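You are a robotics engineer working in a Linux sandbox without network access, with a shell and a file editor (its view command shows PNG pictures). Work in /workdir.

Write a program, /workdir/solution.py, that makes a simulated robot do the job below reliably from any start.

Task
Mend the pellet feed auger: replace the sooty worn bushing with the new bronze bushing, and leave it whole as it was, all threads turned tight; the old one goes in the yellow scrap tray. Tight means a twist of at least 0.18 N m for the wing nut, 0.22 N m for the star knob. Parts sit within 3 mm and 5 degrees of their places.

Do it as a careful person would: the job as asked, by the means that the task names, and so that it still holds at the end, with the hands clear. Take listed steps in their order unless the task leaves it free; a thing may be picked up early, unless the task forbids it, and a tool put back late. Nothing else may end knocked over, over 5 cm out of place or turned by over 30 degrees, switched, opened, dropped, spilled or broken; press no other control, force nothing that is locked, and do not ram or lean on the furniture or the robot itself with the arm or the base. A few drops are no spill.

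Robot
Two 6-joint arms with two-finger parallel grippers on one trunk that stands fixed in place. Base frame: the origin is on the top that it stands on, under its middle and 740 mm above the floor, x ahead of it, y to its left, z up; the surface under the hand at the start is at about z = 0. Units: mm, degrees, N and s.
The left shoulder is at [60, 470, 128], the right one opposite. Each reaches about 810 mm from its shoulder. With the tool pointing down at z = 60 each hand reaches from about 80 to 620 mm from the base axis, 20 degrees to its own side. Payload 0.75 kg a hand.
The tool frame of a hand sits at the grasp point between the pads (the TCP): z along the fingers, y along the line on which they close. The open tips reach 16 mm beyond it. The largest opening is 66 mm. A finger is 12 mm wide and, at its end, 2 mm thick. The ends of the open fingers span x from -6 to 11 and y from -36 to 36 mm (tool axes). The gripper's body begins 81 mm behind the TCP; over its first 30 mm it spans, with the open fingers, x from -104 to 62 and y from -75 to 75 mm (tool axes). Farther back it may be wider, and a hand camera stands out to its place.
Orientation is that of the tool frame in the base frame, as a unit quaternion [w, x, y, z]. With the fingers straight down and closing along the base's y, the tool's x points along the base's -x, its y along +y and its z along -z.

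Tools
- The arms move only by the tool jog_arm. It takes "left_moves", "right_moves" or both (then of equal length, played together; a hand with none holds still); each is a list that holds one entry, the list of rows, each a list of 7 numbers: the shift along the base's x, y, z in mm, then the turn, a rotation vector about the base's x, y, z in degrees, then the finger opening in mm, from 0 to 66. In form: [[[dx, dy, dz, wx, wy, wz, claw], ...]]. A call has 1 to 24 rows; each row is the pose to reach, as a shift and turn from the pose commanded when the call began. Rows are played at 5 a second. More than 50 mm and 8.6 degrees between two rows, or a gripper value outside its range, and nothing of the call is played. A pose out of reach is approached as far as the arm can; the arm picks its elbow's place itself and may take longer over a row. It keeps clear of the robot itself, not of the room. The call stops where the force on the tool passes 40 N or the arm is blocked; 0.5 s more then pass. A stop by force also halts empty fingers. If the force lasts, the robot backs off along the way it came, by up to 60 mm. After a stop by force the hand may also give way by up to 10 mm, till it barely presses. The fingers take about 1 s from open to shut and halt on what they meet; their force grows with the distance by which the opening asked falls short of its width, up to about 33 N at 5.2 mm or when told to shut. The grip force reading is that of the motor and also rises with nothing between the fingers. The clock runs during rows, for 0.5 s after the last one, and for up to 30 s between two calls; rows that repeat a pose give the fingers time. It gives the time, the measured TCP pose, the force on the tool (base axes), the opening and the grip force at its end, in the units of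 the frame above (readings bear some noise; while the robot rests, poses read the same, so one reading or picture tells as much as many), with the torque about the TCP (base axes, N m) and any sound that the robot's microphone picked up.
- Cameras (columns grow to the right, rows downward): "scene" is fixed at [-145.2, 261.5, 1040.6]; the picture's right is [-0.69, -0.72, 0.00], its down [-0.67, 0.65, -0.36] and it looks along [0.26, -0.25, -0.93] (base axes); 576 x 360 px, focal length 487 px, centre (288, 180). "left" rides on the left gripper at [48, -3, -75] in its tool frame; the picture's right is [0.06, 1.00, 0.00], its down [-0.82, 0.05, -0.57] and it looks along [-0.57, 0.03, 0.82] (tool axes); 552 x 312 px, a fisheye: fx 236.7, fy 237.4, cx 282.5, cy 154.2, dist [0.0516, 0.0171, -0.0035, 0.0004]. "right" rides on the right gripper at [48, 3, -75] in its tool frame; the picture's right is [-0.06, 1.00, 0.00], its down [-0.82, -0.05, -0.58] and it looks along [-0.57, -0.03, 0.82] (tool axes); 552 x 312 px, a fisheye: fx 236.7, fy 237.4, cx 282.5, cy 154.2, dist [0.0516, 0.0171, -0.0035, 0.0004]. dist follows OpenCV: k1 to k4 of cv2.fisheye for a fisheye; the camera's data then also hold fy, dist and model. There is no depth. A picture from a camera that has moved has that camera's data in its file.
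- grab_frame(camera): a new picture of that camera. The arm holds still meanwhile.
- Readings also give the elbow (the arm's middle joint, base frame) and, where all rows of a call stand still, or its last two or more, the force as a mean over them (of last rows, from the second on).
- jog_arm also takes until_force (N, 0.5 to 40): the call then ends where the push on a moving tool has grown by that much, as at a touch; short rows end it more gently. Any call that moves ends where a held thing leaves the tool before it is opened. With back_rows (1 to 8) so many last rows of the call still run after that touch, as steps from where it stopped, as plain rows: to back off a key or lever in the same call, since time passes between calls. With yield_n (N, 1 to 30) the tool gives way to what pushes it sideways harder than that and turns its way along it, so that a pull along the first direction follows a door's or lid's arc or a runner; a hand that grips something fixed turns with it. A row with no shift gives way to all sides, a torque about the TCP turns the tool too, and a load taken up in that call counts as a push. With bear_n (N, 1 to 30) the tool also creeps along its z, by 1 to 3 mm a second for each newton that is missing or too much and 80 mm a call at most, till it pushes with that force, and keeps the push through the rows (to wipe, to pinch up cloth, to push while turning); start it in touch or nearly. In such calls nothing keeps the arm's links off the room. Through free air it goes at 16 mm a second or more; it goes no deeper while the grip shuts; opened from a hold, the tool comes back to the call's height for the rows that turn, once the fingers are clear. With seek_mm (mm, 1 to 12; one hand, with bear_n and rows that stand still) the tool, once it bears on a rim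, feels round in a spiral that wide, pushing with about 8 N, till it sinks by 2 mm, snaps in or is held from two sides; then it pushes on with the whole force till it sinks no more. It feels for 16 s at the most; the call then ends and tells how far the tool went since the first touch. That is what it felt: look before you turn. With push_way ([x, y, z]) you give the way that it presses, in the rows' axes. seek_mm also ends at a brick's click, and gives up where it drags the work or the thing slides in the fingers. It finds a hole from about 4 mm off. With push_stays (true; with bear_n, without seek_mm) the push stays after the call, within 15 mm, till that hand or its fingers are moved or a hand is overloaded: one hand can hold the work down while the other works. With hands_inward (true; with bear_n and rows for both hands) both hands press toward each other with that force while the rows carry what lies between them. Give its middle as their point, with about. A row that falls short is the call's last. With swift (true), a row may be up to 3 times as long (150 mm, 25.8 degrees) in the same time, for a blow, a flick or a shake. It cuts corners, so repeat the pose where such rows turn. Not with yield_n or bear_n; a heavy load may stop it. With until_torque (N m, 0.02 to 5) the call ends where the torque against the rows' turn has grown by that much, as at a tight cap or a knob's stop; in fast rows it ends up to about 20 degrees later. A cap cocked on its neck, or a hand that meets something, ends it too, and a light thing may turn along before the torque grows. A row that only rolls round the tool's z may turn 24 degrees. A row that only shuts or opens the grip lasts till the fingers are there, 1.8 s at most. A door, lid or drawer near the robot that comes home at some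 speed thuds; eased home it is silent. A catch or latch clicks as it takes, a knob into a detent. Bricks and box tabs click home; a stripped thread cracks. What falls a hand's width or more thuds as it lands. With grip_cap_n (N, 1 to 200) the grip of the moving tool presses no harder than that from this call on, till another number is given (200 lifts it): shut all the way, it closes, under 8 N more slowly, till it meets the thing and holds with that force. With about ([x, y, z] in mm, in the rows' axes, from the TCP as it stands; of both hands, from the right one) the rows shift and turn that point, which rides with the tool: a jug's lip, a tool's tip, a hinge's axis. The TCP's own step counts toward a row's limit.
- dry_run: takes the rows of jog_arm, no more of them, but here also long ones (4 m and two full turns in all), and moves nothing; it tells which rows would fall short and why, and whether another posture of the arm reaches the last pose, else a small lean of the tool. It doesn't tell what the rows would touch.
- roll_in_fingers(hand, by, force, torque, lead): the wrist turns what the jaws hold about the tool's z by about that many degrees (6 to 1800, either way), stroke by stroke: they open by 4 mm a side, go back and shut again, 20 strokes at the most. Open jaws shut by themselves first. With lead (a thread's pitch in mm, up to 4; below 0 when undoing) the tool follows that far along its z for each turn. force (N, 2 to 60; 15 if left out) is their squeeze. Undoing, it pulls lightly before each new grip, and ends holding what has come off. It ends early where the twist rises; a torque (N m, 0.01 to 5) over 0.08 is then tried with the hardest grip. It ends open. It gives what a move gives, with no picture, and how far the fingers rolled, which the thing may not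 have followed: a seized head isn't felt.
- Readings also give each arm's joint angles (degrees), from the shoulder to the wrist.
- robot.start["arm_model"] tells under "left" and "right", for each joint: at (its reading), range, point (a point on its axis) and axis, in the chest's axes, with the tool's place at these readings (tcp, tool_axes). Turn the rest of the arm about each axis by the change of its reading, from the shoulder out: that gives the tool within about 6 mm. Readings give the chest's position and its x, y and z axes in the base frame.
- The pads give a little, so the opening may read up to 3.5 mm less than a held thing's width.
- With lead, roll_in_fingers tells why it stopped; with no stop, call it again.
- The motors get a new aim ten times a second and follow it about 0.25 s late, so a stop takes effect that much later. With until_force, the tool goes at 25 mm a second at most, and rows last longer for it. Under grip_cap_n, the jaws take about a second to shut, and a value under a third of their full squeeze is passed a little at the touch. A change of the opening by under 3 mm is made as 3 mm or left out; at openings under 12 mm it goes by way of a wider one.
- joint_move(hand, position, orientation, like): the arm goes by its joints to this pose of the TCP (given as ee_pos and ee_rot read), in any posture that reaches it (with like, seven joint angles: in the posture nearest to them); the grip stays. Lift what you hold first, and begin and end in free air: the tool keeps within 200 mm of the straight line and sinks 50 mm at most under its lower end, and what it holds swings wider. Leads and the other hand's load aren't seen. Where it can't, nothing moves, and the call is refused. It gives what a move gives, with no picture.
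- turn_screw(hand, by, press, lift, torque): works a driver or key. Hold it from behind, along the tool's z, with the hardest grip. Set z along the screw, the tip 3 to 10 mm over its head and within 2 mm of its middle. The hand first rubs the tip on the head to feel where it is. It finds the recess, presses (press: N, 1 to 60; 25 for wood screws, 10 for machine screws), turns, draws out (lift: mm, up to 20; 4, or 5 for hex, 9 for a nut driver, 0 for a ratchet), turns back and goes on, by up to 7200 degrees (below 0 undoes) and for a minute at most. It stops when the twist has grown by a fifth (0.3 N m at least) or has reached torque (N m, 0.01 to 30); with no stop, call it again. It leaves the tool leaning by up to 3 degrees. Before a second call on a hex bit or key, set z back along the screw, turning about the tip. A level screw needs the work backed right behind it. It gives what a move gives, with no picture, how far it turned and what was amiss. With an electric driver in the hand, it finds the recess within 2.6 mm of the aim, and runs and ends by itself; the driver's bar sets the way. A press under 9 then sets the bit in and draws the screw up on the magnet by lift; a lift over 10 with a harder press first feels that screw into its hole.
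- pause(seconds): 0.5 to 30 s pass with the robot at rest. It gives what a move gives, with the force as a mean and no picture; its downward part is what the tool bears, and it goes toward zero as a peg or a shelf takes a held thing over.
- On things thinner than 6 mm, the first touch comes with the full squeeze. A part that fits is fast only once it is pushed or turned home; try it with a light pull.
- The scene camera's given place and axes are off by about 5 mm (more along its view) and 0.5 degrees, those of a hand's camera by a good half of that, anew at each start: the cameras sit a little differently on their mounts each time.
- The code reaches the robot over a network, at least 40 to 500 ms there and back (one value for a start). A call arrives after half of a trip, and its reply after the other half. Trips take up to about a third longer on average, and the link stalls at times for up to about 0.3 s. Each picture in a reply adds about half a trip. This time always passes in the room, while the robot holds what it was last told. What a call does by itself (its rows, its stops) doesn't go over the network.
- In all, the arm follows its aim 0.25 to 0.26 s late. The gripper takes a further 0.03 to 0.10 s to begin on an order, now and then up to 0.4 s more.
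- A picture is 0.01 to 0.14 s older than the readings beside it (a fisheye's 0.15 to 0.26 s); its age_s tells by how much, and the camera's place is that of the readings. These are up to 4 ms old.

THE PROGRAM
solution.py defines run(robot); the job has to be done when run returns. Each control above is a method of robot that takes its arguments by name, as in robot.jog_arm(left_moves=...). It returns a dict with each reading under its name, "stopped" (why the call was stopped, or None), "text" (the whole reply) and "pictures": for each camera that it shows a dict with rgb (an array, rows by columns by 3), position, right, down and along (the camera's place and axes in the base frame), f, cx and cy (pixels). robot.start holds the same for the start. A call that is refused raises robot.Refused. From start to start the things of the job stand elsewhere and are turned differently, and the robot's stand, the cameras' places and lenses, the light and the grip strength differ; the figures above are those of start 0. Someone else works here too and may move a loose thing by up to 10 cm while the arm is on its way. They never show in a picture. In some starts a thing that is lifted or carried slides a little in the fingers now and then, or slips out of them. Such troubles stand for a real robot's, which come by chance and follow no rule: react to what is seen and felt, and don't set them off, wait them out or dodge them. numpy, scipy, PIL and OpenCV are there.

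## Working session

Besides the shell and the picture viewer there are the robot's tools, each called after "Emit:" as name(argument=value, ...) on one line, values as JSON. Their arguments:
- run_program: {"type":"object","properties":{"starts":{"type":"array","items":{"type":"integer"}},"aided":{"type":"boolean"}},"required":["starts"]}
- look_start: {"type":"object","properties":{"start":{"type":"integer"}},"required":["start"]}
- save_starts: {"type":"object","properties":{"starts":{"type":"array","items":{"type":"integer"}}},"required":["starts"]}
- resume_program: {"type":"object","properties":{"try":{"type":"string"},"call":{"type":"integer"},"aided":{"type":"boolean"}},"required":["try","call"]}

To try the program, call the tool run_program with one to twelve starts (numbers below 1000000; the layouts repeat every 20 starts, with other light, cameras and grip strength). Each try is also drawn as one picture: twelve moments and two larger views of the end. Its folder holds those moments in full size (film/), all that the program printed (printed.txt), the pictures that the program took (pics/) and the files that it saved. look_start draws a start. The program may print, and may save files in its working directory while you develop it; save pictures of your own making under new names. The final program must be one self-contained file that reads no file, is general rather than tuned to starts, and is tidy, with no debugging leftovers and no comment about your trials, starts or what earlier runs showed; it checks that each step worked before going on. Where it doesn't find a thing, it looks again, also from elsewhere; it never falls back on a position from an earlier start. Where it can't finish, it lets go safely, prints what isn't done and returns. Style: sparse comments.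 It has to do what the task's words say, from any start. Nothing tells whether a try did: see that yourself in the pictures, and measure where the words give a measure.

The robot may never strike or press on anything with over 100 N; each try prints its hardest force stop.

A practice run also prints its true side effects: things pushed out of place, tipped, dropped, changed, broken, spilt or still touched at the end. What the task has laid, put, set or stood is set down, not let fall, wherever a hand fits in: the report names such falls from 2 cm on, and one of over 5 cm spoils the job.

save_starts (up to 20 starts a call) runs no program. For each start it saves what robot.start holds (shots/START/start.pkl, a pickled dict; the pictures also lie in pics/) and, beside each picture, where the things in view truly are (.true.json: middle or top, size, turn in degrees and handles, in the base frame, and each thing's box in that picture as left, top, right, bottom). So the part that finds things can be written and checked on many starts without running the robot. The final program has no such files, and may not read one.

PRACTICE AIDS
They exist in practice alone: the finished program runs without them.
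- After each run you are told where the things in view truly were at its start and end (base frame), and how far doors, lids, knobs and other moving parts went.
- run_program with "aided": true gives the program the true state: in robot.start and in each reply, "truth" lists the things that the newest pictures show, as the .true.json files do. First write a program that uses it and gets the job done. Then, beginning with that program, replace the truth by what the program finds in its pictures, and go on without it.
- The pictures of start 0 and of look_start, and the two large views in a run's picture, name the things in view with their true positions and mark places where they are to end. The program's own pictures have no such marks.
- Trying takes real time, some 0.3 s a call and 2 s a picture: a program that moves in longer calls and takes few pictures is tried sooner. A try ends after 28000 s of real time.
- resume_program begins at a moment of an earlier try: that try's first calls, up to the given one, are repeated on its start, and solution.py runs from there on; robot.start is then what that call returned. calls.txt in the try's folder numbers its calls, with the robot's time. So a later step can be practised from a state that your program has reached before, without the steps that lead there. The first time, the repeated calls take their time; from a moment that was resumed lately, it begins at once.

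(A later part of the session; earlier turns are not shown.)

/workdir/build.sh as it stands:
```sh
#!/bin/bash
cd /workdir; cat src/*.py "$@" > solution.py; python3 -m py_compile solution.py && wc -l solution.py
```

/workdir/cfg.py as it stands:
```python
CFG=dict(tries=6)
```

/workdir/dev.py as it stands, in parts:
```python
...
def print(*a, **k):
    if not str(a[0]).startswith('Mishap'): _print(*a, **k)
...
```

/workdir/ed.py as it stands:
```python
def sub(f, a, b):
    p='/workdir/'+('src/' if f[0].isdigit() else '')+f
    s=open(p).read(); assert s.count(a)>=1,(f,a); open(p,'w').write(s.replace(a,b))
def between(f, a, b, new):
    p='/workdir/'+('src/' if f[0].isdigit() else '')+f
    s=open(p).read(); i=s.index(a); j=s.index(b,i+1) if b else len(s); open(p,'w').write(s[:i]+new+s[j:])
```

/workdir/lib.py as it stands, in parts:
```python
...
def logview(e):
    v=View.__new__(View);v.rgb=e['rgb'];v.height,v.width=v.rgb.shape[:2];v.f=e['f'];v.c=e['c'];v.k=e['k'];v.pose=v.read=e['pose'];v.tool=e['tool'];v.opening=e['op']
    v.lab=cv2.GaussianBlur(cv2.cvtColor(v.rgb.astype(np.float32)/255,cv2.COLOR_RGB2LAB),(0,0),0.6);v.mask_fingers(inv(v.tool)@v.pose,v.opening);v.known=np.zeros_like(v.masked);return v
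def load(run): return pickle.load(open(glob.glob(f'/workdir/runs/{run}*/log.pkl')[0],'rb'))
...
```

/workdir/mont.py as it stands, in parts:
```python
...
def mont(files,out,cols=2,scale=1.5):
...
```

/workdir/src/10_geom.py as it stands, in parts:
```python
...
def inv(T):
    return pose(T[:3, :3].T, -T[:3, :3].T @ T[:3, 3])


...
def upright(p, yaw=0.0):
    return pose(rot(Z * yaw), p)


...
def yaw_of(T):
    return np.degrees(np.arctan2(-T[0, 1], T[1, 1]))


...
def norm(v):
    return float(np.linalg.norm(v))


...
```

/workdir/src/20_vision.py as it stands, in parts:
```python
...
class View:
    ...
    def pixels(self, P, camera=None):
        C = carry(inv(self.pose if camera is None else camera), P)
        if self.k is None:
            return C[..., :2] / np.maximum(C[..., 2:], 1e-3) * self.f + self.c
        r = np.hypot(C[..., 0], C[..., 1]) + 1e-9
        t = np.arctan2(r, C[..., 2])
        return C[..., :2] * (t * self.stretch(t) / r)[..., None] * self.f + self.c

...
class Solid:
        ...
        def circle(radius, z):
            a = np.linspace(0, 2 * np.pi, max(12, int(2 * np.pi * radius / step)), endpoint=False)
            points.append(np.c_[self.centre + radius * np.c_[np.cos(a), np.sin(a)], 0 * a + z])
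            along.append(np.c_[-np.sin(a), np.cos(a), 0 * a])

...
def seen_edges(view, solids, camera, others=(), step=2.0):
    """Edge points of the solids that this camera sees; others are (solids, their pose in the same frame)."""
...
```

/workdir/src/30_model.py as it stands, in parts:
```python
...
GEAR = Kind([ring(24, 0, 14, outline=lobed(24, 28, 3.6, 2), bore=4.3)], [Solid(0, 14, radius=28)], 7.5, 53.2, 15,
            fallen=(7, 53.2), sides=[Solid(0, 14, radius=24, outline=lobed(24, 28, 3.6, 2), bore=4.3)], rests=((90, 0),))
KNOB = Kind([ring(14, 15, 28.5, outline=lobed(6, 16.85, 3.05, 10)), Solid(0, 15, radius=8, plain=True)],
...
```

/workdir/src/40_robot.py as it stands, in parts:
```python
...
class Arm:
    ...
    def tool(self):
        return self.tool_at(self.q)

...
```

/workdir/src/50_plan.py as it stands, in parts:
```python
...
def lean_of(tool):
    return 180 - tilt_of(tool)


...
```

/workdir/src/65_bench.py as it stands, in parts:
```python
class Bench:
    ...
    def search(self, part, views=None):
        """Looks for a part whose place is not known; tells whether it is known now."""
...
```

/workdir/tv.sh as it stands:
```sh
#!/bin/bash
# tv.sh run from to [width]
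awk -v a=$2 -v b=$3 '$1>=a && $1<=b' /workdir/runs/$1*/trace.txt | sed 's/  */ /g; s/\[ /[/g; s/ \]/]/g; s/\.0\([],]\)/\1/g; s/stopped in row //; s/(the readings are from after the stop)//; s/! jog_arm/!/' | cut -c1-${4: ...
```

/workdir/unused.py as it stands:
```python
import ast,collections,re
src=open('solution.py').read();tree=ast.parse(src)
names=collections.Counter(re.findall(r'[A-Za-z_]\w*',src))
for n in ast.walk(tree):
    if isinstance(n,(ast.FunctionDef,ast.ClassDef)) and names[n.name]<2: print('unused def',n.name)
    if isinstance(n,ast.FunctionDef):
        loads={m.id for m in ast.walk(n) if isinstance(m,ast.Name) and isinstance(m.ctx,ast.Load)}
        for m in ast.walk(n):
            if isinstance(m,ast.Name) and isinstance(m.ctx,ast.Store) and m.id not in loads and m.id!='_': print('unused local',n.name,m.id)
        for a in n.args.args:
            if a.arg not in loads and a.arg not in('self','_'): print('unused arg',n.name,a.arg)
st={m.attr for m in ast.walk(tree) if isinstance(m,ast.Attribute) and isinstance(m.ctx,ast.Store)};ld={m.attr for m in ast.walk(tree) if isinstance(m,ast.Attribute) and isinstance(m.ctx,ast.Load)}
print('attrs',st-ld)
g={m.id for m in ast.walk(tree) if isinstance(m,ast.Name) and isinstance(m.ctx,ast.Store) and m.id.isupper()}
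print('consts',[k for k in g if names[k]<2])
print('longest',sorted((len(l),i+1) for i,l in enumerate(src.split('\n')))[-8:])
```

```bash
cd /workdir && ./tv.sh 064_start1132 588 773 210 | grep -v " mv \|auger True" | head -50
```

```text
590 1223s pic 73 held gear [-1.8 0.2 18.2] y-90 t12 T168 moved [0.1 0.2 -0.2 -0.2 0.3 -0.3] n 1 share 0.95 [([169, 276, 42], 120, 0)]
591 1227s ! ['6 (left hand): the held thing left the tool; ']
591 1227s MISHAP 11 the drive gear slipped out of the fingers
598 1237s pic 74 part gear [130. 63.6 149.8] y91 t0 T0 moved [0.9 -0.1 -0.2 -0. 0. 4.6] n 6 share 0.18 [([223, 276, 7], 121, 0)]
601 1242s pic 75 part gear [128.8 64.1 149.7] y86 t0 T0 moved [-0.3 0.4 -0.3 0. -0. -0.3] n 6 share 0.21 [([223, 276, 7], 121, 0)]
612 1257s recog drive gear [76, 77, 78] at [129. 64. 116.] score 0.18 (array([146., 91., 146.]), 90) bare 0.0 cpu 13 [([223, 276, 7], 121, 0)]
625 1290s recog drive gear [79, 80, 81] at [130. 14. 116.] score 0.14 (array([140., 35., 144.]), 90) bare 0.0 cpu 12 [([223, 276, 7], 121, 0)]
636 1318s recog drive gear [82, 83, 84] at [128. 114. 116.] score 0.25 (array([134., 95., 145.]), 90) bare 0.0 cpu 12 [([223, 276, 7], 121, 0)]
639 1334s blobs drive gear [85] [212. 280.] [296. 380.] [144. -80.] [148. -124.] [196. 68.]
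642 1339s recog drive gear [86] at [212. 280. 0.] score 0.70 (array([213., 280., 5.]), 0) bare 1.0 cpu 1 [([223, 276, 7], 121, 0)]
647 1350s recog drive gear [86, 87] at [213. 280. 0.] score 0.44 (array([213., 281., 5.]), 0) bare 1.0 cpu 9 [([223, 276, 7], 121, 0)]
652 1365s recog drive gear [88] at [296. 380. 0.] score 0.15 (array([317., 376., 28.]), 90) bare 0.1 cpu 1 [([223, 276, 7], 121, 0)]
657 1373s recog drive gear [89] at [276. 152. 0.] score 0.21 (array([267., 183., 28.]), 90) bare 0.0 cpu 1 [([223, 276, 7], 121, 0)]
661 1381s blobs drive gear [90] [104. -124.] [268. 488.] [212. 280.] [20. -92.] [72. -8.]
666 1389s recog drive gear [91] at [212. 280. 0.] score 0.72 (array([213., 280., 4.]), 0) bare 1.0 cpu 1 [([223, 276, 7], 121, 0)]
671 1400s recog drive gear [91, 92] at [213. 280. 0.] score 0.42 (array([214., 282., 5.]), 0) bare 1.0 cpu 9 [([223, 276, 7], 121, 0)]
676 1418s recog drive gear [93] at [276. 148. 0.] score 0.19 (array([287., 161., 9.]), 0) bare 0.0 cpu 2 [([223, 276, 7], 121, 0)]
694 1448s pic 99 auger False 0.00 corr [0. 0. 0. 0. 0. 0.] at [345.9 390.7 333.5] y-66 t20
694 1448s blobs drive gear [94, 95, 96, 97, 98, 99] [256. 276.] [196. 64.] [236. 64.] [64. 56.] [96. -44.]
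698 1457s recog drive gear [100] at [256. 276. 0.] score 0.27 (array([291., 248., 28.]), 90) bare 0.5 cpu 1 [([223, 276, 7], 121, 0)]
703 1468s recog drive gear [101] at [196. 64. 0.] score 0.11 (array([165., 101., 7.]), 0) bare 0.0 cpu 1 [([223, 276, 7], 121, 0)]
708 1476s recog drive gear [102] at [236. 64. 0.] score 0.19 (array([272., 45., 27.]), 90) bare 0.0 cpu 1 [([223, 276, 7], 121, 0)]
708 1476s blobs drive gear [94, 95, 96, 97, 98, 99] [300. 136.] [96. -44.] [292. 336.] [564. 460.] [212. 280.]
713 1484s recog drive gear [103] at [300. 136. 0.] score 0.19 (array([310., 109., 8.]), 0) bare 0.0 cpu 1 [([223, 276, 7], 121, 0)]
718 1496s recog drive gear [104] at [96. -44. 0.] score 0.24 (array([112., -30., 28.]), 90) bare 0.1 cpu 1 [([223, 276, 7], 121, 0)]
750 1561s blobs drive gear [109, 110, 111, 112, 113] [208. 240.] [128. 220.] [208. 280.] [264. -8.] [92. -180.]
755 1571s recog drive gear [114] at [208. 240. 0.] score 0.23 (array([195., 222., 28.]), 90) bare 1.0 cpu 1 [([223, 276, 7], 121, 0)]
758 1576s recog drive gear [115] at [128. 220. 0.] score 0.19 (array([104., 198., 28.]), 90) bare 0.8 cpu 1 [([223, 276, 7], 121, 0)]
763 1584s recog drive gear [116] at [208. 280. 0.] score 0.74 (array([212., 279., 4.]), 0) bare 1.0 cpu 1 [([223, 276, 7], 121, 0)]
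768 1595s recog drive gear [116, 117] at [212. 279. 0.] score 0.63 (array([212., 279., 6.]), 0) bare 1.0 cpu 8 [([223, 276, 7], 121, 0)]
773 1616s pic 118 part gear [211.6 279.9 -1.6] y1 t0 T0 moved [-2. -1.5 -1.6 -0. 0. 5.5] n 6 share 0.88 [([223, 276, 7], 121, 0)]
```

```bash
cd /workdir && sed -n 281,315p src/20_vision.py && cat > t53.py <<'EOF'
from lib import *
L=load('064_start1132');ims=[]
for i in (86,87,92,117):
    v=logview(L[i]);T=upright((213,280,0),1);im=v.rgb[:,:,::-1].copy()
    P,_=seen_edges(v,GEAR.sides,inv(T)@v.pose,(),3);uv=v.pixels(P,inv(T)@v.pose)
    im=cv2.resize(im,None,fx=1.4,fy=1.4)
    for p in uv*1.4: cv2.circle(im,(int(p[0]),int(p[1])),1,(0,255,0),-1)
    ims.append(im);print(i,v.tool[:3,3],lean_of(v.tool),yaw_of(v.tool))
mont(ims,'/tmp/a.png',2,1)
EOF
python3 t53.py
```

```text
def fit_part(view, shape, guess, spread, reaches, others=(), camera=None, step=1.5):
    """The pose near the guess at which the shape's edges meet the picture's, and the share that do."""
    camera = view.pose if camera is None else camera
    around = [(solids, inv(guess) @ T) for solids, T in others]
    d, _, share, _ = fit_edges(view, lambda eye: seen_edges(view, shape, eye, around, step),
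                               lambda d: inv(nudge(guess, d)) @ camera, spread, reaches, 0.8)
    return nudge(guess, d), share


def likeness(view, shape, T, others):
    """How well the view bears out the shape at T, judged by its edges of the direction that shows least."""
    camera = inv(T) @ view.pose
    P, along = seen_edges(view, shape, camera, [(solids, inv(T) @ place) for solids, place in others], 1.5)
    if len(P) < 8:
        return 0.0
    uv, normal, length = view.project_edges(P, along, camera)
    at = uv + np.multiply.outer((-0.6, 0, 0.6), normal)
    across, lengthwise = (np.linalg.norm(view.sample(at + way) - view.sample(at - way), axis=2) for way in (normal, normal[:, ::-1] * (-1, 1)))
    edge = np.maximum(across - 1.5 * lengthwise, 0).max(0)
    weights = np.cos(np.arctan2(normal[:, 1:], normal[:, :1]) - np.arange(6) * np.pi / 6) ** 4 * np.minimum(length / 2, 1)[:, None]
    return float((edge / (edge + 3) @ weights / (weights.sum(0) + 2)).min())


def slide_into_place(views, shape, guess, shifts):
    """The guess, slid by that one of the level shifts with which the shape's edges meet the most contrast, and that contrast."""
    shifts, score = np.c_[shifts, np.zeros(len(shifts))], np.zeros(len(shifts))
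    for view in views:
        camera = inv(guess) @ view.pose
        P, along = seen_edges(view, shape, camera)
        if len(P) >= 8:
            middle = carry(guess, P.mean(0))
            score += view.contrast(P, along, camera, view.pixels(middle + shifts) - view.pixels(middle))
    return pose(p=shifts[score.argmax()]) @ guess, score.max()


86 [211.37 273.55  79.82] 5.075451417571145 -106.69563571469693
87 [207.19 271.74  77.93] 10.130007508873803 73.86222983457597
92 [208.83 271.37  79.5 ] 10.134869256528873 73.84262578178647
117 [207.17 271.11  79.14] 10.33128732459673 73.40632318380968
```

View /tmp/a.png

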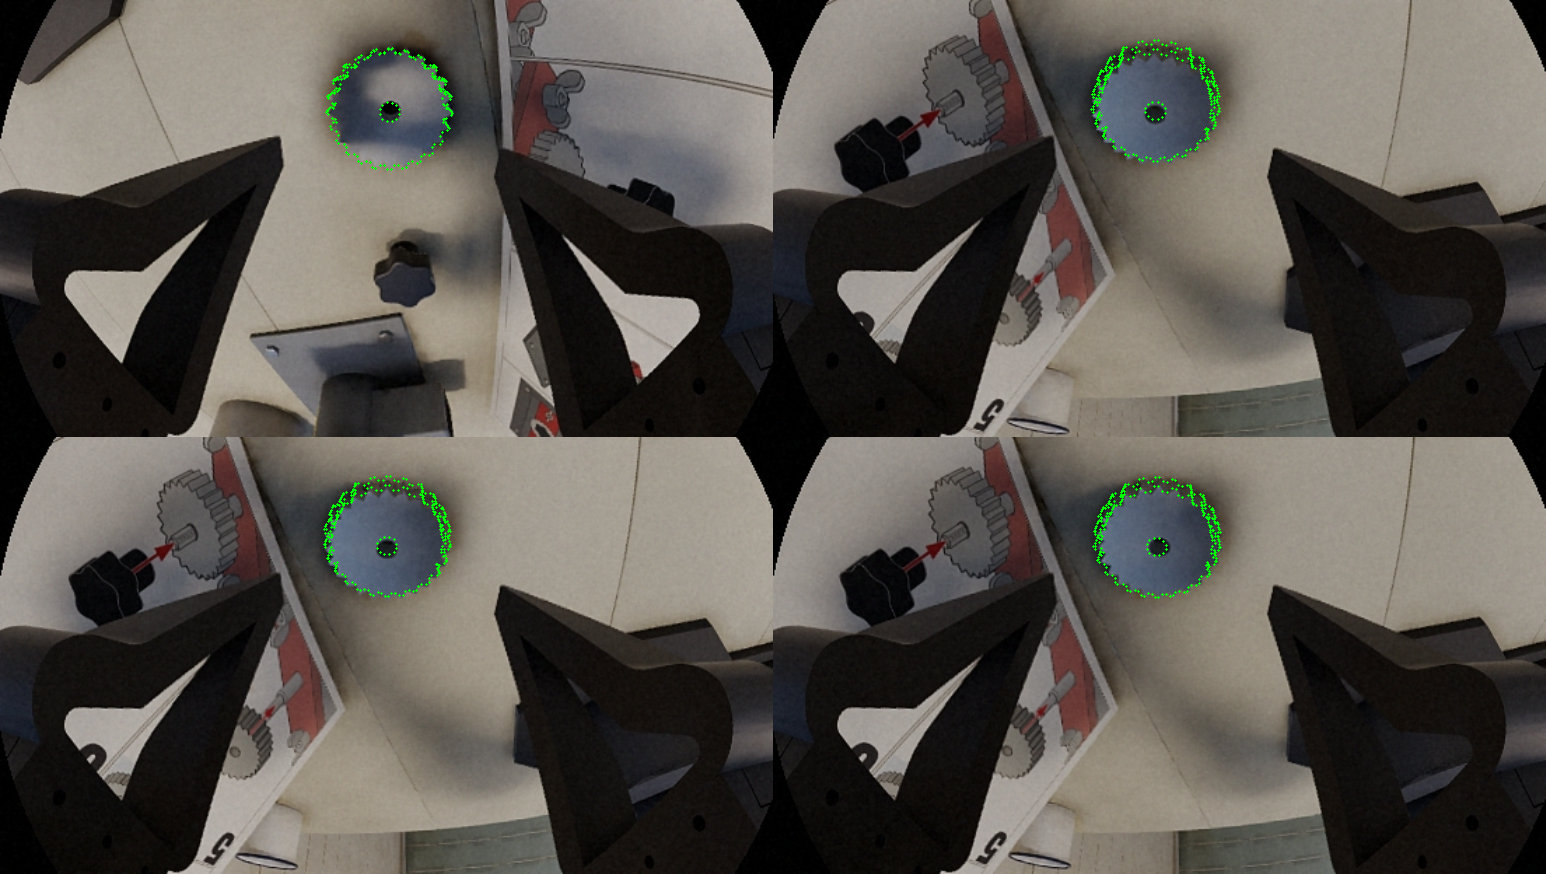

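```bash
cd /workdir && cat > t54.py <<'EOF'
import glob,re,numpy as np,collections
R=collections.defaultdict(list)
for f in sorted(glob.glob('runs/0[4-6]*/trace.txt')):
    prev=None
    for l in open(f):
        if ' recog ' not in l: continue
        l=re.sub(r'\s+',' ',l).replace('[ ','[').replace(' ]',']')
        m=re.search(r'recog (.*?) \[([^\]]*)\] at \[(\S+) (\S+) (\S+)\] score (\S+) \(array\(\[(\S+), (\S+), (\S+)\]\), (\d+)\) .*cpu \S+ (.*)',l)
        if not m or float(m[5])>1: continue
        truth=eval(m[11]);n=len(m[2].split(','));p=np.array([float(m[7]),float(m[8])])
        if not truth: true=None
        else: true=min(np.linalg.norm(np.array(t[0][:2])-p) for t in truth)<25
        if n==1: prev=[m[1].split()[-1],float(m[6]),None,true,f.split('/')[1],m[2]];R[prev[0]].append(prev)
        elif prev and n==2: prev[2]=float(m[6]);prev[3]=true
for k,v in R.items():
    al=.6 if k in('bushing','plate') else .46
    print(k,len(v))
    print('  true but rejected',[(r[1],r[2],r[4][:13]) for r in v if r[3] and (r[2] or 0)<=al and r[1]>.3])
    print('  false/unknown, top',sorted([(r[1],r[2],r[3]) for r in v if not r[3] and (r[2] or 0)<=al],key=lambda r:-r[0])[:10])
EOF
python3 t54.py | cut -c1-900
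```

```text
bushing 77
  true but rejected []
  false/unknown, top [(0.87, 0.53, np.False_), (0.37, None, np.False_), (0.34, 0.29, np.False_), (0.33, None, np.False_), (0.31, 0.46, np.False_), (0.28, None, np.False_), (0.27, None, np.False_), (0.26, None, np.False_), (0.26, None, np.False_), (0.25, None, np.False_)]
plate 31
  true but rejected [(0.35, None, '064_start1112'), (0.46, None, '064_start1112'), (0.34, None, '064_start1112'), (1.07, None, '064_start1112'), (0.36, None, '064_start1112'), (1.08, None, '064_start1112')]
  false/unknown, top [(0.29, None, np.False_), (0.24, None, np.False_), (0.24, None, np.False_), (0.23, None, np.False_), (0.2, None, np.False_), (0.2, None, np.False_), (0.2, None, np.False_), (0.11, None, np.False_)]
nut 183
  true but rejected [(0.47, 0.38, '061_start300'), (0.47, 0.38, '061_start300'), (0.52, 0.39, '061_start300'), (0.43, 0.42, '061_start300')]
  false/unknown, top [(0.51, 0.39, np.False_), (0.5, 0.35, np.False_), (0.45, 0.41, np.False_), (0.42, 0.2, np.False_), (0.41, 0.28, np.False_), (0.4, 0.34, np.False_), (0.4, 0.42, np.False_), (0.38, 0.22, np.False_), (0.38, 0.27, np.False_), (0.37, 0.28, None)]
knob 26
  true but rejected []
  false/unknown, top [(0.32, 0.33, None), (0.32, 0.28, np.False_), (0.32, 0.32, np.False_), (0.32, 0.24, np.False_), (0.31, 0.24, np.False_), (0.3, None, np.False_), (0.3, 0.31, np.False_), (0.29, None, np.False_), (0.29, None, np.False_), (0.28, None, None)]
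gear 34
  true but rejected [(0.7, 0.44, '064_start1132'), (0.72, 0.42, '064_start1132')]
  false/unknown, top [(0.29, None, np.False_), (0.27, None, np.False_), (0.25, None, np.False_), (0.25, None, np.False_), (0.24, None, np.False_), (0.23, None, np.False_), (0.21, None, np.False_), (0.19, None, np.False_), (0.19, None, np.False_), (0.19, None, np.False_)]
```

```bash
cd /workdir && cat > a.py <<'EOF'
from ed import *
sub('30_model.py',"bore=4.3)], rests=((90, 0),))","bore=4.3)], rests=((90, 0),), alike=0.39)")
EOF
python3 a.py; ./build.sh dev.py
```

```text
2310 solution.py
```

Emit:
run_program(starts=[1140,1152,1160,1172,1192,1212,1232,1180,1157,1151,1144,1149], aided=true)

```text
start 1140: the program ran to its end; ended at 1129 s after 621 calls; force stops 0; side effects: none; picture: runs/065_start1140/film.png
truly, at the start (base frame, mm): new bronze bushing middle [176.0, 203.0, 12.0], turned 128.0 degrees; retainer plate middle [135.0, 60.0, 111.0], turned -90.0 degrees; drive gear middle [135.0, 60.0, 143.0], turned -90.0 degrees; wing nut middle [135.0, 115.0, 126.0], turned -90.0 degrees; wing nut middle [135.0, 5.0, 126.0], turned -90.0 degrees; star knob middle [135.0, 60.0, 164.0], turned -90.0 degrees; yellow scrap tray inside top [130.0, -230.0, 4.0], turned -90.0 degrees; leaflet middle [380.0, 165.0, 133.0], turned -102.0 degrees; yellow scrap tray middle [130.0, -230.0, 13.0], turned -90.0 degrees
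truly, at the end (base frame, mm): retainer plate middle [135.0, 59.0, 111.0], turned -90.0 degrees; drive gear middle [136.0, 60.0, 143.0], turned -90.0 degrees; wing nut middle [135.0, 115.0, 126.0], turned -53.0 degrees; wing nut middle [135.0, 5.0, 126.0], turned -25.0 degrees; star knob middle [135.0, 60.0, 164.0], turned 13.0 degrees; sooty worn bushing middle [129.0, -218.0, 16.0], turned -120.0 degrees; yellow scrap tray inside top [130.0, -230.0, 4.0], turned -90.0 degrees; enamel mug middle [500.0, 640.0, 40.0], turned 50.0 degrees; leaflet middle [380.0, 165.0, 133.0], turned -102.0 degrees
620 1129s DONE
real 936 s, cpu 95 s

start 1152: the program ran to its end; ended at 1241 s after 661 calls; force stops 0; side effects: none; picture: runs/065_start1152/film.png
truly, at the start (base frame, mm): new bronze bushing middle [141.0, 191.0, 12.0], turned 27.0 degrees; retainer plate middle [135.0, 60.0, 111.0], turned -90.0 degrees; drive gear middle [135.0, 60.0, 143.0], turned -90.0 degrees; wing nut middle [135.0, 115.0, 126.0], turned -90.0 degrees; wing nut middle [135.0, 5.0, 126.0], turned -90.0 degrees; star knob middle [135.0, 60.0, 164.0], turned -90.0 degrees; yellow scrap tray inside top [130.0, -230.0, 4.0], turned -90.0 degrees; leaflet middle [361.0, 177.0, 133.0], turned -96.0 degrees; yellow scrap tray middle [130.0, -230.0, 13.0], turned -90.0 degrees
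truly, at the end (base frame, mm): retainer plate middle [135.0, 59.0, 111.0], turned -91.0 degrees; drive gear middle [135.0, 59.0, 143.0], turned -90.0 degrees; wing nut middle [135.0, 115.0, 126.0], turned -31.0 degrees; wing nut middle [135.0, 5.0, 126.0], turned -86.0 degrees; star knob middle [135.0, 60.0, 164.0], turned 31.0 degrees; sooty worn bushing middle [131.0, -217.0, 16.0], turned -97.0 degrees; yellow scrap tray inside top [130.0, -230.0, 4.0], turned -90.0 degrees; enamel mug middle [500.0, 640.0, 40.0], turned 50.0 degrees; leaflet middle [361.0, 177.0, 133.0], turned -96.0 degrees
660 1241s DONE
real 1039 s, cpu 110 s

start 1160: the program ran to its end; ended at 1156 s after 634 calls; force stops 0; side effects: none; picture: runs/065_start1160/film.png
truly, at the start (base frame, mm): new bronze bushing middle [176.0, 203.0, 12.0], turned 128.0 degrees; retainer plate middle [135.0, 60.0, 111.0], turned -90.0 degrees; drive gear middle [135.0, 60.0, 143.0], turned -90.0 degrees; wing nut middle [135.0, 115.0, 126.0], turned -90.0 degrees; wing nut middle [135.0, 5.0, 126.0], turned -90.0 degrees; star knob middle [135.0, 60.0, 164.0], turned -90.0 degrees; yellow scrap tray inside top [130.0, -230.0, 4.0], turned -90.0 degrees; leaflet middle [380.0, 165.0, 133.0], turned -102.0 degrees; yellow scrap tray middle [130.0, -230.0, 13.0], turned -90.0 degrees
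truly, at the end (base frame, mm): retainer plate middle [135.0, 59.0, 111.0], turned -90.0 degrees; drive gear middle [135.0, 59.0, 143.0], turned -91.0 degrees; wing nut middle [135.0, 115.0, 126.0], turned -56.0 degrees; wing nut middle [135.0, 5.0, 126.0], turned -31.0 degrees; star knob middle [135.0, 60.0, 164.0], turned 16.0 degrees; sooty worn bushing middle [131.0, -218.0, 16.0], turned -119.0 degrees; yellow scrap tray inside top [130.0, -230.0, 4.0], turned -90.0 degrees; enamel mug middle [500.0, 640.0, 40.0], turned 50.0 degrees; leaflet middle [380.0, 165.0, 133.0], turned -102.0 degrees
633 1155s DONE
real 920 s, cpu 77 s

start 1172: the program ran to its end; ended at 1213 s after 607 calls; force stops 0; side effects: none; picture: runs/065_start1172/film.png
truly, at the start (base frame, mm): new bronze bushing middle [141.0, 191.0, 12.0], turned 27.0 degrees; retainer plate middle [135.0, 60.0, 111.0], turned -90.0 degrees; drive gear middle [135.0, 60.0, 143.0], turned -90.0 degrees; wing nut middle [135.0, 115.0, 126.0], turned -90.0 degrees; wing nut middle [135.0, 5.0, 126.0], turned -90.0 degrees; star knob middle [135.0, 60.0, 164.0], turned -90.0 degrees; yellow scrap tray inside top [130.0, -230.0, 4.0], turned -90.0 degrees; leaflet middle [361.0, 177.0, 133.0], turned -96.0 degrees; yellow scrap tray middle [130.0, -230.0, 13.0], turned -90.0 degrees
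truly, at the end (base frame, mm): retainer plate middle [134.0, 60.0, 111.0], turned -90.0 degrees; drive gear middle [135.0, 60.0, 143.0], turned -90.0 degrees; wing nut middle [135.0, 115.0, 126.0], turned -42.0 degrees; wing nut middle [135.0, 5.0, 126.0], turned -83.0 degrees; star knob middle [135.0, 60.0, 164.0], turned -28.0 degrees; sooty worn bushing middle [132.0, -207.0, 16.0], turned -99.0 degrees; yellow scrap tray inside top [130.0, -230.0, 4.0], turned -90.0 degrees; enamel mug middle [500.0, 640.0, 40.0], turned 50.0 degrees; leaflet middle [361.0, 177.0, 133.0], turned -96.0 degrees
335 636s MISHAP 8 the retainer plate is not where it was
344 649s RESCUE retainer plate
606 1213s DONE
real 998 s, cpu 106 s

start 1192: the program ran to its end; ended at 1266 s after 652 calls; force stops 0; side effects: none; picture: runs/065_start1192/film.png
truly, at the start (base frame, mm): new bronze bushing middle [141.0, 191.0, 12.0], turned 27.0 degrees; retainer plate middle [135.0, 60.0, 111.0], turned -90.0 degrees; drive gear middle [135.0, 60.0, 143.0], turned -90.0 degrees; wing nut middle [135.0, 115.0, 126.0], turned -90.0 degrees; wing nut middle [135.0, 5.0, 126.0], turned -90.0 degrees; star knob middle [135.0, 60.0, 164.0], turned -90.0 degrees; yellow scrap tray inside top [130.0, -230.0, 4.0], turned -90.0 degrees; leaflet middle [361.0, 177.0, 133.0], turned -96.0 degrees; yellow scrap tray middle [130.0, -230.0, 13.0], turned -90.0 degrees
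truly, at the end (base frame, mm): retainer plate middle [135.0, 59.0, 111.0], turned -90.0 degrees; drive gear middle [135.0, 59.0, 143.0], turned -90.0 degrees; wing nut middle [135.0, 115.0, 126.0], turned -25.0 degrees; wing nut middle [135.0, 5.0, 126.0], turned -32.0 degrees; star knob middle [135.0, 60.0, 164.0], turned 27.0 degrees; sooty worn bushing middle [132.0, -216.0, 16.0], turned -98.0 degrees; yellow scrap tray inside top [130.0, -230.0, 4.0], turned -90.0 degrees; enamel mug middle [500.0, 640.0, 40.0], turned 50.0 degrees; leaflet middle [361.0, 177.0, 133.0], turned -96.0 degrees
339 658s MISHAP 8 the retainer plate slipped out of the fingers
651 1266s DONE
real 1140 s, cpu 178 s

start 1212: the program ran to its end; ended at 1153 s after 642 calls; force stops 0; side effects: none; picture: runs/065_start1212/film.png
truly, at the start (base frame, mm): new bronze bushing middle [141.0, 191.0, 12.0], turned 27.0 degrees; retainer plate middle [135.0, 60.0, 111.0], turned -90.0 degrees; drive gear middle [135.0, 60.0, 143.0], turned -90.0 degrees; wing nut middle [135.0, 115.0, 126.0], turned -90.0 degrees; wing nut middle [135.0, 5.0, 126.0], turned -90.0 degrees; star knob middle [135.0, 60.0, 164.0], turned -90.0 degrees; yellow scrap tray inside top [130.0, -230.0, 4.0], turned -90.0 degrees; leaflet middle [361.0, 177.0, 133.0], turned -96.0 degrees; yellow scrap tray middle [130.0, -230.0, 13.0], turned -90.0 degrees
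truly, at the end (base frame, mm): retainer plate middle [136.0, 60.0, 111.0], turned -90.0 degrees; drive gear middle [135.0, 59.0, 143.0], turned -90.0 degrees; wing nut middle [135.0, 115.0, 126.0], turned -52.0 degrees; wing nut middle [135.0, 5.0, 126.0], turned -8.0 degrees; star knob middle [135.0, 60.0, 164.0], turned 28.0 degrees; sooty worn bushing middle [131.0, -207.0, 16.0], turned -100.0 degrees; yellow scrap tray inside top [130.0, -230.0, 4.0], turned -90.0 degrees; enamel mug middle [500.0, 640.0, 40.0], turned 50.0 degrees; leaflet middle [361.0, 177.0, 133.0], turned -96.0 degrees
196 350s MISHAP 3 the second wing nut does not get down to its spot
641 1152s DONE
real 1058 s, cpu 130 s

start 1232: the program ran to its end; ended at 1136 s after 608 calls; force stops 0; side effects: none; picture: runs/065_start1232/film.png
truly, at the start (base frame, mm): new bronze bushing middle [141.0, 191.0, 12.0], turned 27.0 degrees; retainer plate middle [135.0, 60.0, 111.0], turned -90.0 degrees; drive gear middle [135.0, 60.0, 143.0], turned -90.0 degrees; wing nut middle [135.0, 115.0, 126.0], turned -90.0 degrees; wing nut middle [135.0, 5.0, 126.0], turned -90.0 degrees; star knob middle [135.0, 60.0, 164.0], turned -90.0 degrees; yellow scrap tray inside top [130.0, -230.0, 4.0], turned -90.0 degrees; leaflet middle [361.0, 177.0, 133.0], turned -96.0 degrees; yellow scrap tray middle [130.0, -230.0, 13.0], turned -90.0 degrees
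truly, at the end (base frame, mm): retainer plate middle [134.0, 60.0, 111.0], turned -90.0 degrees; drive gear middle [135.0, 60.0, 143.0], turned -90.0 degrees; wing nut middle [135.0, 115.0, 126.0], turned -27.0 degrees; wing nut middle [135.0, 5.0, 126.0], turned -78.0 degrees; star knob middle [135.0, 60.0, 164.0], turned 32.0 degrees; sooty worn bushing middle [131.0, -204.0, 16.0], turned -101.0 degrees; yellow scrap tray inside top [130.0, -230.0, 4.0], turned -90.0 degrees; enamel mug middle [500.0, 640.0, 40.0], turned 50.0 degrees; leaflet middle [361.0, 177.0, 133.0], turned -96.0 degrees
607 1136s DONE
real 949 s, cpu 84 s

start 1180: the program ran to its end; ended at 1199 s after 685 calls; force stops 0; side effects: none; picture: runs/065_start1180/film.png
truly, at the start (base frame, mm): new bronze bushing middle [176.0, 203.0, 12.0], turned 128.0 degrees; retainer plate middle [135.0, 60.0, 111.0], turned -90.0 degrees; drive gear middle [135.0, 60.0, 143.0], turned -90.0 degrees; wing nut middle [135.0, 115.0, 126.0], turned -90.0 degrees; wing nut middle [135.0, 5.0, 126.0], turned -90.0 degrees; star knob middle [135.0, 60.0, 164.0], turned -90.0 degrees; yellow scrap tray inside top [130.0, -230.0, 4.0], turned -90.0 degrees; leaflet middle [380.0, 166.0, 133.0], turned -102.0 degrees; yellow scrap tray middle [130.0, -230.0, 13.0], turned -90.0 degrees
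truly, at the end (base frame, mm): retainer plate middle [135.0, 59.0, 111.0], turned -91.0 degrees; drive gear middle [135.0, 60.0, 143.0], turned -90.0 degrees; wing nut middle [135.0, 115.0, 126.0], turned 18.0 degrees; wing nut middle [135.0, 5.0, 126.0], turned -66.0 degrees; star knob middle [135.0, 60.0, 164.0], turned 15.0 degrees; sooty worn bushing middle [131.0, -219.0, 16.0], turned -121.0 degrees; yellow scrap tray inside top [130.0, -230.0, 4.0], turned -90.0 degrees; enamel mug middle [500.0, 640.0, 40.0], turned 50.0 degrees; leaflet middle [380.0, 166.0, 133.0], turned -102.0 degrees
183 316s MISHAP 3 the second wing nut does not turn
684 1199s DONE
real 990 s, cpu 101 s

start 1157: the program ran to its end; ended at 1278 s after 709 calls; force stops 0; side effects: none; picture: runs/065_start1157/film.png
truly, at the start (base frame, mm): new bronze bushing middle [281.0, -33.0, 12.0], turned -115.0 degrees; retainer plate middle [185.0, 110.0, 111.0], turned -90.0 degrees; drive gear middle [185.0, 110.0, 143.0], turned -90.0 degrees; wing nut middle [185.0, 165.0, 126.0], turned -90.0 degrees; wing nut middle [185.0, 55.0, 126.0], turned -90.0 degrees; star knob middle [185.0, 110.0, 164.0], turned -90.0 degrees; sooty worn bushing middle [185.0, 110.0, 94.0], turned -90.0 degrees; yellow scrap tray inside top [180.0, -180.0, 4.0], turned -90.0 degrees; leaflet middle [429.0, 119.0, 133.0], turned -90.0 degrees; yellow scrap tray middle [180.0, -180.0, 13.0], turned -90.0 degrees
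truly, at the end (base frame, mm): new bronze bushing middle [185.0, 110.0, 94.0], turned 114.0 degrees; retainer plate middle [184.0, 111.0, 111.0], turned -90.0 degrees; drive gear middle [184.0, 110.0, 143.0], turned -90.0 degrees; wing nut middle [185.0, 165.0, 126.0], turned -110.0 degrees; wing nut middle [185.0, 55.0, 126.0], turned 77.0 degrees; star knob middle [185.0, 110.0, 164.0], turned 27.0 degrees; sooty worn bushing middle [180.0, -170.0, 16.0], turned 51.0 degrees; yellow scrap tray inside top [180.0, -180.0, 4.0], turned -90.0 degrees; leaflet middle [429.0, 119.0, 133.0], turned -90.0 degrees
455 799s MISHAP 10 the second wing nut is not where it was
467 814s RESCUE second wing nut
472 829s MISHAP 10 the second wing nut slipped out of the fingers
523 919s RESCUE second wing nut
708 1278s DONE
real 1086 s, cpu 152 s

start 1151: the program ran to its end; ended at 1204 s after 597 calls; force stops 0; side effects: none; picture: runs/065_start1151/film.png
truly, at the start (base frame, mm): new bronze bushing middle [157.0, -35.0, 12.0], turned -12.0 degrees; retainer plate middle [185.0, 110.0, 111.0], turned -90.0 degrees; drive gear middle [185.0, 110.0, 143.0], turned -90.0 degrees; wing nut middle [185.0, 165.0, 126.0], turned -90.0 degrees; wing nut middle [185.0, 55.0, 126.0], turned -90.0 degrees; star knob middle [185.0, 110.0, 164.0], turned -90.0 degrees; yellow scrap tray inside top [180.0, -180.0, 4.0], turned -90.0 degrees; leaflet middle [448.0, 233.0, 133.0], turned -106.0 degrees; yellow scrap tray middle [180.0, -180.0, 13.0], turned -90.0 degrees
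truly, at the end (base frame, mm): retainer plate middle [185.0, 110.0, 111.0], turned -90.0 degrees; drive gear middle [185.0, 111.0, 143.0], turned -91.0 degrees; wing nut middle [185.0, 165.0, 126.0], turned -71.0 degrees; wing nut middle [185.0, 55.0, 126.0], turned -102.0 degrees; star knob middle [185.0, 110.0, 164.0], turned 91.0 degrees; sooty worn bushing middle [182.0, -166.0, 16.0], turned -104.0 degrees; yellow scrap tray inside top [180.0, -180.0, 4.0], turned -90.0 degrees; leaflet middle [448.0, 233.0, 133.0], turned -106.0 degrees; enamel mug middle [550.0, 690.0, 40.0], turned 50.0 degrees
281 579s MISHAP 6 the worn bushing slipped out of the fingers
596 1203s DONE
real 954 s, cpu 86 s

start 1144: the program ran to its end; ended at 1060 s after 594 calls; force stops 0; side effects: none; picture: runs/065_start1144/film.png
truly, at the start (base frame, mm): new bronze bushing middle [139.0, 188.0, 12.0], turned 147.0 degrees; retainer plate middle [285.0, 110.0, 111.0], turned -90.0 degrees; drive gear middle [285.0, 110.0, 143.0], turned -90.0 degrees; wing nut middle [285.0, 165.0, 126.0], turned -90.0 degrees; wing nut middle [285.0, 55.0, 126.0], turned -90.0 degrees; star knob middle [285.0, 110.0, 164.0], turned -90.0 degrees; sooty worn bushing middle [285.0, 110.0, 94.0], turned -90.0 degrees; yellow scrap tray inside top [280.0, -180.0, 4.0], turned -90.0 degrees; leaflet middle [468.0, 236.0, 133.0], turned -83.0 degrees; yellow scrap tray middle [280.0, -180.0, 13.0], turned -90.0 degrees
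truly, at the end (base frame, mm): new bronze bushing middle [285.0, 110.0, 94.0], turned -123.0 degrees; retainer plate middle [286.0, 110.0, 111.0], turned -90.0 degrees; drive gear middle [285.0, 110.0, 143.0], turned -90.0 degrees; wing nut middle [285.0, 165.0, 126.0], turned -82.0 degrees; wing nut middle [285.0, 55.0, 126.0], turned -74.0 degrees; star knob middle [285.0, 110.0, 164.0], turned 43.0 degrees; sooty worn bushing middle [280.0, -146.0, 16.0], turned 113.0 degrees; yellow scrap tray inside top [280.0, -180.0, 4.0], turned -90.0 degrees; leaflet middle [468.0, 236.0, 133.0], turned -83.0 degrees
113 202s MISHAP 2 the drive gear slipped out of the fingers
593 1060s DONE
real 877 s, cpu 76 s

start 1149: the program ran to its end; ended at 1089 s after 583 calls; force stops 0; side effects: none; picture: runs/065_start1149/film.png
truly, at the start (base frame, mm): new bronze bushing middle [119.0, 221.0, 12.0], turned 69.0 degrees; retainer plate middle [185.0, 110.0, 111.0], turned -90.0 degrees; drive gear middle [185.0, 110.0, 143.0], turned -90.0 degrees; wing nut middle [185.0, 165.0, 126.0], turned -90.0 degrees; wing nut middle [185.0, 55.0, 126.0], turned -90.0 degrees; star knob middle [185.0, 110.0, 164.0], turned -90.0 degrees; yellow scrap tray inside top [180.0, -180.0, 4.0], turned -90.0 degrees; leaflet middle [483.0, 54.0, 133.0], turned -104.0 degrees; yellow scrap tray middle [180.0, -180.0, 13.0], turned -90.0 degrees
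truly, at the end (base frame, mm): retainer plate middle [184.0, 111.0, 111.0], turned -90.0 degrees; drive gear middle [185.0, 110.0, 143.0], turned -90.0 degrees; wing nut middle [185.0, 165.0, 126.0], turned -98.0 degrees; wing nut middle [185.0, 55.0, 126.0], turned 81.0 degrees; star knob middle [185.0, 110.0, 164.0], turned 30.0 degrees; sooty worn bushing middle [181.0, -156.0, 16.0], turned 36.0 degrees; yellow scrap tray inside top [180.0, -180.0, 4.0], turned -90.0 degrees
582 1089s DONE
real 896 s, cpu 81 s
```

```bash
cd /workdir && ./tv.sh 065_start1212 190 203 210; echo; ./tv.sh 065_start1180 178 186 210; echo; ./tv.sh 065_start1172 330 385 170 | grep -v " mv " | head -20
```

```text
190 334s pic 21 held nut [-1. 0.2 19.4] y-12 t12 T168 moved [0.7 0.2 -0.7 2.8 -0. -11.5] n 5 share 0.50 [([135, 115, 126], -90, 0), ([135, 6, 175], 35, 7)]
190 334s pic 21 held nut [0.4 -0. 19.8] y-11 t12 T168 moved [4.1 -0. -0.3 2.5 0.1 -11.3] n 25 share 0.59 [([135, 115, 126], -90, 0), ([135, 6, 175], 35, 7)]
190 334s pic 21 held nut [-5.4 -0.3 20.3] y-21 t12 T168 moved [0.3 -0.3 0.2 4.2 0.2 -20.5] n 30 share 0.58 [([135, 115, 126], -90, 0), ([135, 6, 175], 35, 7)]
190 334s pic 21 held nut [-4.5 -0.1 20.7] y-20 t4 T176 moved [2.4 -0.1 0.9 4.3 15.9 -19.4] n 120 share 0.58 [([135, 115, 126], -90, 0), ([135, 6, 175], 35, 7)]
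191 342s mv [131.5 11.5 223.9] y16 t12 err [-0. 1.1 -1. 0.2 -0.1 0.] op 11.90 F [-3.9 12.7 -5.9] tw -0.00
192 344s mv [184.7 -28.7 215.3] y-60 t2 err [-2.2 -0.1 -1. 0.2 0.3 -0.1] op 11.90 F [-1.1 9.2 -3.] tw -0.02
193 346s mv [200.2 -80.5 59.6] y-60 t2 err [0. -0.1 3.3 -0.3 -0. 0.1] op 11.90 F [6.9 -26.5 0.2] tw -0.02
195 347s pic 22 held nut [-1.2 0.1 20.2] y-13 t12 T168 moved [0.5 0.1 0.1 2.6 -0. -13.2] n 5 share 0.42 [([135, 115, 126], -90, 0), ([203, -86, 50], -40, 3)]
195 347s pic 22 held nut [-2.7 0.3 20.3] y-13 t12 T168 moved [1. 0.3 0.2 3. -0. -13.] n 25 share 0.50 [([135, 115, 126], -90, 0), ([203, -86, 50], -40, 3)]
195 347s pic 22 held nut [-6.6 -0.3 23.4] y-20 t12 T168 moved [-0.9 -0.3 3.3 4.1 0.3 -20.2] n 30 share 0.67 [([135, 115, 126], -90, 0), ([203, -86, 50], -40, 3)]
195 347s pic 22 held nut [-4.5 -0.2 22.3] y-21 t4 T176 moved [2.4 -0.2 2.5 4.1 15.5 -20.8] n 120 share 0.72 [([135, 115, 126], -90, 0), ([203, -86, 50], -40, 3)]
196 350s ! ["left hand out of reach, approached as far as the arm can: row 4 (row 4: the arm would meet the robot's body; short by 5.0 mm and 4.0 degrees)"]
196 350s mv [198.8 -76.7 39.] y-76 t3 err [0.3 -1. 7.1 -0.5 0.7 4.] op 11.90 F [5.7 -23.5 -0.2] tw 0.03
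196 350s MISHAP 3 the second wing nut does not get down to its spot
198 355s mv [197.4 -77.1 115.8] y-76 t3 err [-0.4 -0.3 -3.6 0.2 0.1 -0.1] op 11.90 F [-4.6 15.4 -3.8] tw 0.01
199 358s mv [218.4 -99.8 140.8] y129 t12 err [-0.5 -0.3 1.6 -0.2 0. -0.1] op 11.90 F [5.6 -25.7 4.] tw 0.04
200 359s mv [241.1 -118.8 57.] y130 t11 err [0.3 2.7 -2.3 0.4 0.1 0.1] op 11.90 F [-2.2 7.3 1.4] tw -0.03
202 360s pic 23 held nut [-6.5 -0.2 22.9] y-21 t11 T169 moved [0.1 0. -0.5 -0.1 0.2 -0.8] n 5 share 0.61 [([135, 115, 126], -90, 0), ([242, -125, 47], 149, 6)]
202 360s pic 23 held nut [-6.8 -0.2 23.5] y-21 t11 T169 moved [1.9 0.1 0.1 -0.1 0.3 -0.9] n 25 share 0.69 [([135, 115, 126], -90, 0), ([242, -125, 47], 149, 6)]
202 360s pic 23 held nut [-6.5 -0.2 22.9] y-21 t11 T169 moved [4.1 0. -0.5 -0.1 0.2 -0.8] n 30 share 0.61 [([135, 115, 126], -90, 0), ([242, -125, 47], 149, 6)]
202 360s pic 23 held nut [-8.5 -0.1 27.8] y-20 t4 T176 moved [3.7 0.2 5.3 0.3 15.9 0.3] n 120 share 0.63 [([135, 115, 126], -90, 0), ([242, -125, 47], 149, 6)]
203 364s mv [240.5 -121.5 29.6] y129 t11 err [-0.4 0.2 -1.2 0.3 -0.1 0.2] op 11.90 F [0.8 -4.5 3.9] tw 0.05

178 310s mv [146.7 3.9 140.7] y166 t18 err [1.1 -1.1 1.2 -0.3 -0.2 0.3] op 45.00 F [-4.3 13.4 -2.9] tw 0.01
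179 311s mv [146.2 5.8 137.7] y165 t18 err [0.5 0.7 -1.9 0.2 0. -0.] op 45.00 F [1.1 -3.6 3.7] tw 0.00
180 312s mv [145.8 5.8 137.7] y165 t18 err [0.1 0.7 -1.8 0.2 0.1 0.1] op 45.00 F [0.6 -0.6 -2.4] tw 0.03
181 312s mv [146. 5.4 140.4] y165 t18 err [0.3 0.4 0.9 0.2 0.1 0.1] op 45.00 F [-0.1 -0.2 -6.6] tw -0.03
182 314s shut second wing nut 12.10
183 316s ! ['9 (left hand): the held thing left the tool; ']
183 316s mv [151.1 4.2 147.5] y-20 t17 err [5.5 -0.9 7.5 -3. -0.2 -4.8] op 0.00 F [0.2 0.8 1.5] tw 0.01
183 316s MISHAP 3 the second wing nut does not turn
184 318s mv [149.5 -0.2 155.4] y-19 t17 err [-1.6 -4.4 7.9 -2. 0. 0.6] op 24.80 F [0.3 -6.5 5.1] tw 0.01
185 318s mv [150.2 -0.3 175.1] y-19 t17 err [0.6 -0. -0.3 0.1 -0.1 0.2] op 25.90 F [-2.7 7.4 -5.1] tw 0.02

330 627s pic 40 auger True 0.99 corr [-0.4 -0.1 -0.1 0. -0. -0.] at [132.4 65.2 149.] y17 t13
330 627s pic 40 part bushing [128.9 63.6 82.2] y-59 t0 T0 moved [-0.4 -0.6 0.2 0. -0. 0.] n 1 share 1.00 [([135, 59, 94], -32, 0), ([132, -207, 16], -99, 0)]
330 627s STEP 8 fit the retainer plate
335 636s pic 41 part plate [107.5 292. 0.3] y1 t0 T0 moved [-0. 0. 0. -0. -0. 1.3] n 2 share 0.18 [([86, 332, 5], -180, 0)]
335 636s MISHAP 8 the retainer plate is not where it was
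338 641s blobs retainer plate [42] [76. 336.] [128. 336.] [24. 336.] [104. 292.] [176. 352.]
341 645s recog retainer plate [43] at [76. 336. 0.] score 1.12 (array([77., 334., 5.]), 0) bare 1.0 cpu 0 [([86, 332, 5], -180, 0)]
344 649s recog retainer plate [43, 44] at [77. 334. 0.] score 1.14 (array([76., 334., 5.]), 0) bare 1.0 cpu 9 [([86, 332, 5], -180, 0)]
344 649s RESCUE retainer plate
358 684s blobs retainer plate [45] [72. 252.] [120. 268.] [24. 240.] [36. 192.] [160. 236.]
361 689s recog retainer plate [46] at [72. 252. 0.] score 1.12 (array([73., 253., 5.]), 0) bare 1.0 cpu 1 [([81, 250, 5], -166, 0)]
364 692s recog retainer plate [46, 47] at [73. 253. 0.] score 1.13 (array([73., 253., 5.]), 0) bare 1.0 cpu 9 [([81, 250, 5], -166, 0)]
369 709s pic 48 part plate [72.3 252.8 -0.3] y15 t0 T0 moved [-1.1 0. -0.5 0. -0. -0.] n 2 share 1.00 [([81, 250, 5], -166, 0)]
371 713s shut retainer plate 39.90
374 716s pic 49 held plate [4. 0.8 20.8] y-178 t19 T161 moved [0.6 0.1 0.3 -0.1 0.3 -0.1] n 1 share 0.99 [([81, 252, 40], -166, 0)]
379 724s pic 50 auger False 0.00 corr [0. 0. 0. 0. 0. 0.] at [129.1 66.8 197.2] y-89 t19
379 724s pic 50 held plate [4. 0.7 20.8] y-178 t19 T161 moved [0. -0. -0. 0.3 -0.1 -0.1] n 1 share 0.96 [([134, 61, 181], -90, 1)]
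383 729s gate passed [0.1 -0.3] 3.00 next [0. 0.]
384 731s gate passed [0.5 0.] 2.40 next [0. 0.]
```

```bash
cd /workdir && ./build.sh && python3 unused.py; cp solution.py old/solution_066.py; grep -n "open(\|pickle\|truth\|import" solution.py | head -20; awk 'length>150' solution.py | wc -l; sed -n 1,16p solution.py
```

```text
2178 solution.py
unused arg edges eye
unused arg edges step
unused arg hides eye
unused arg hides skin
unused arg edges step
unused arg hides skin
attrs set()
consts []
longest [(144, 1438), (144, 1671), (145, 1100), (145, 1493), (145, 1674), (148, 1490), (149, 1532), (151, 1101)]
2:import collections
3:import functools
4:import itertools
6:import cv2
7:import numpy as np
8:from scipy.spatial import KDTree
9:from scipy.spatial.transform import Rotation
1
"""Mends the pellet feed auger: strips it, swaps the bushing and builds it up again."""
import collections
import functools
import itertools

import cv2
import numpy as np
from scipy.spatial import KDTree
from scipy.spatial.transform import Rotation

X, Y, Z = np.eye(3)
DOWN = np.diag([-1.0, 1.0, -1.0])
CHANCE = np.random.default_rng(0)


def rot(w):
```

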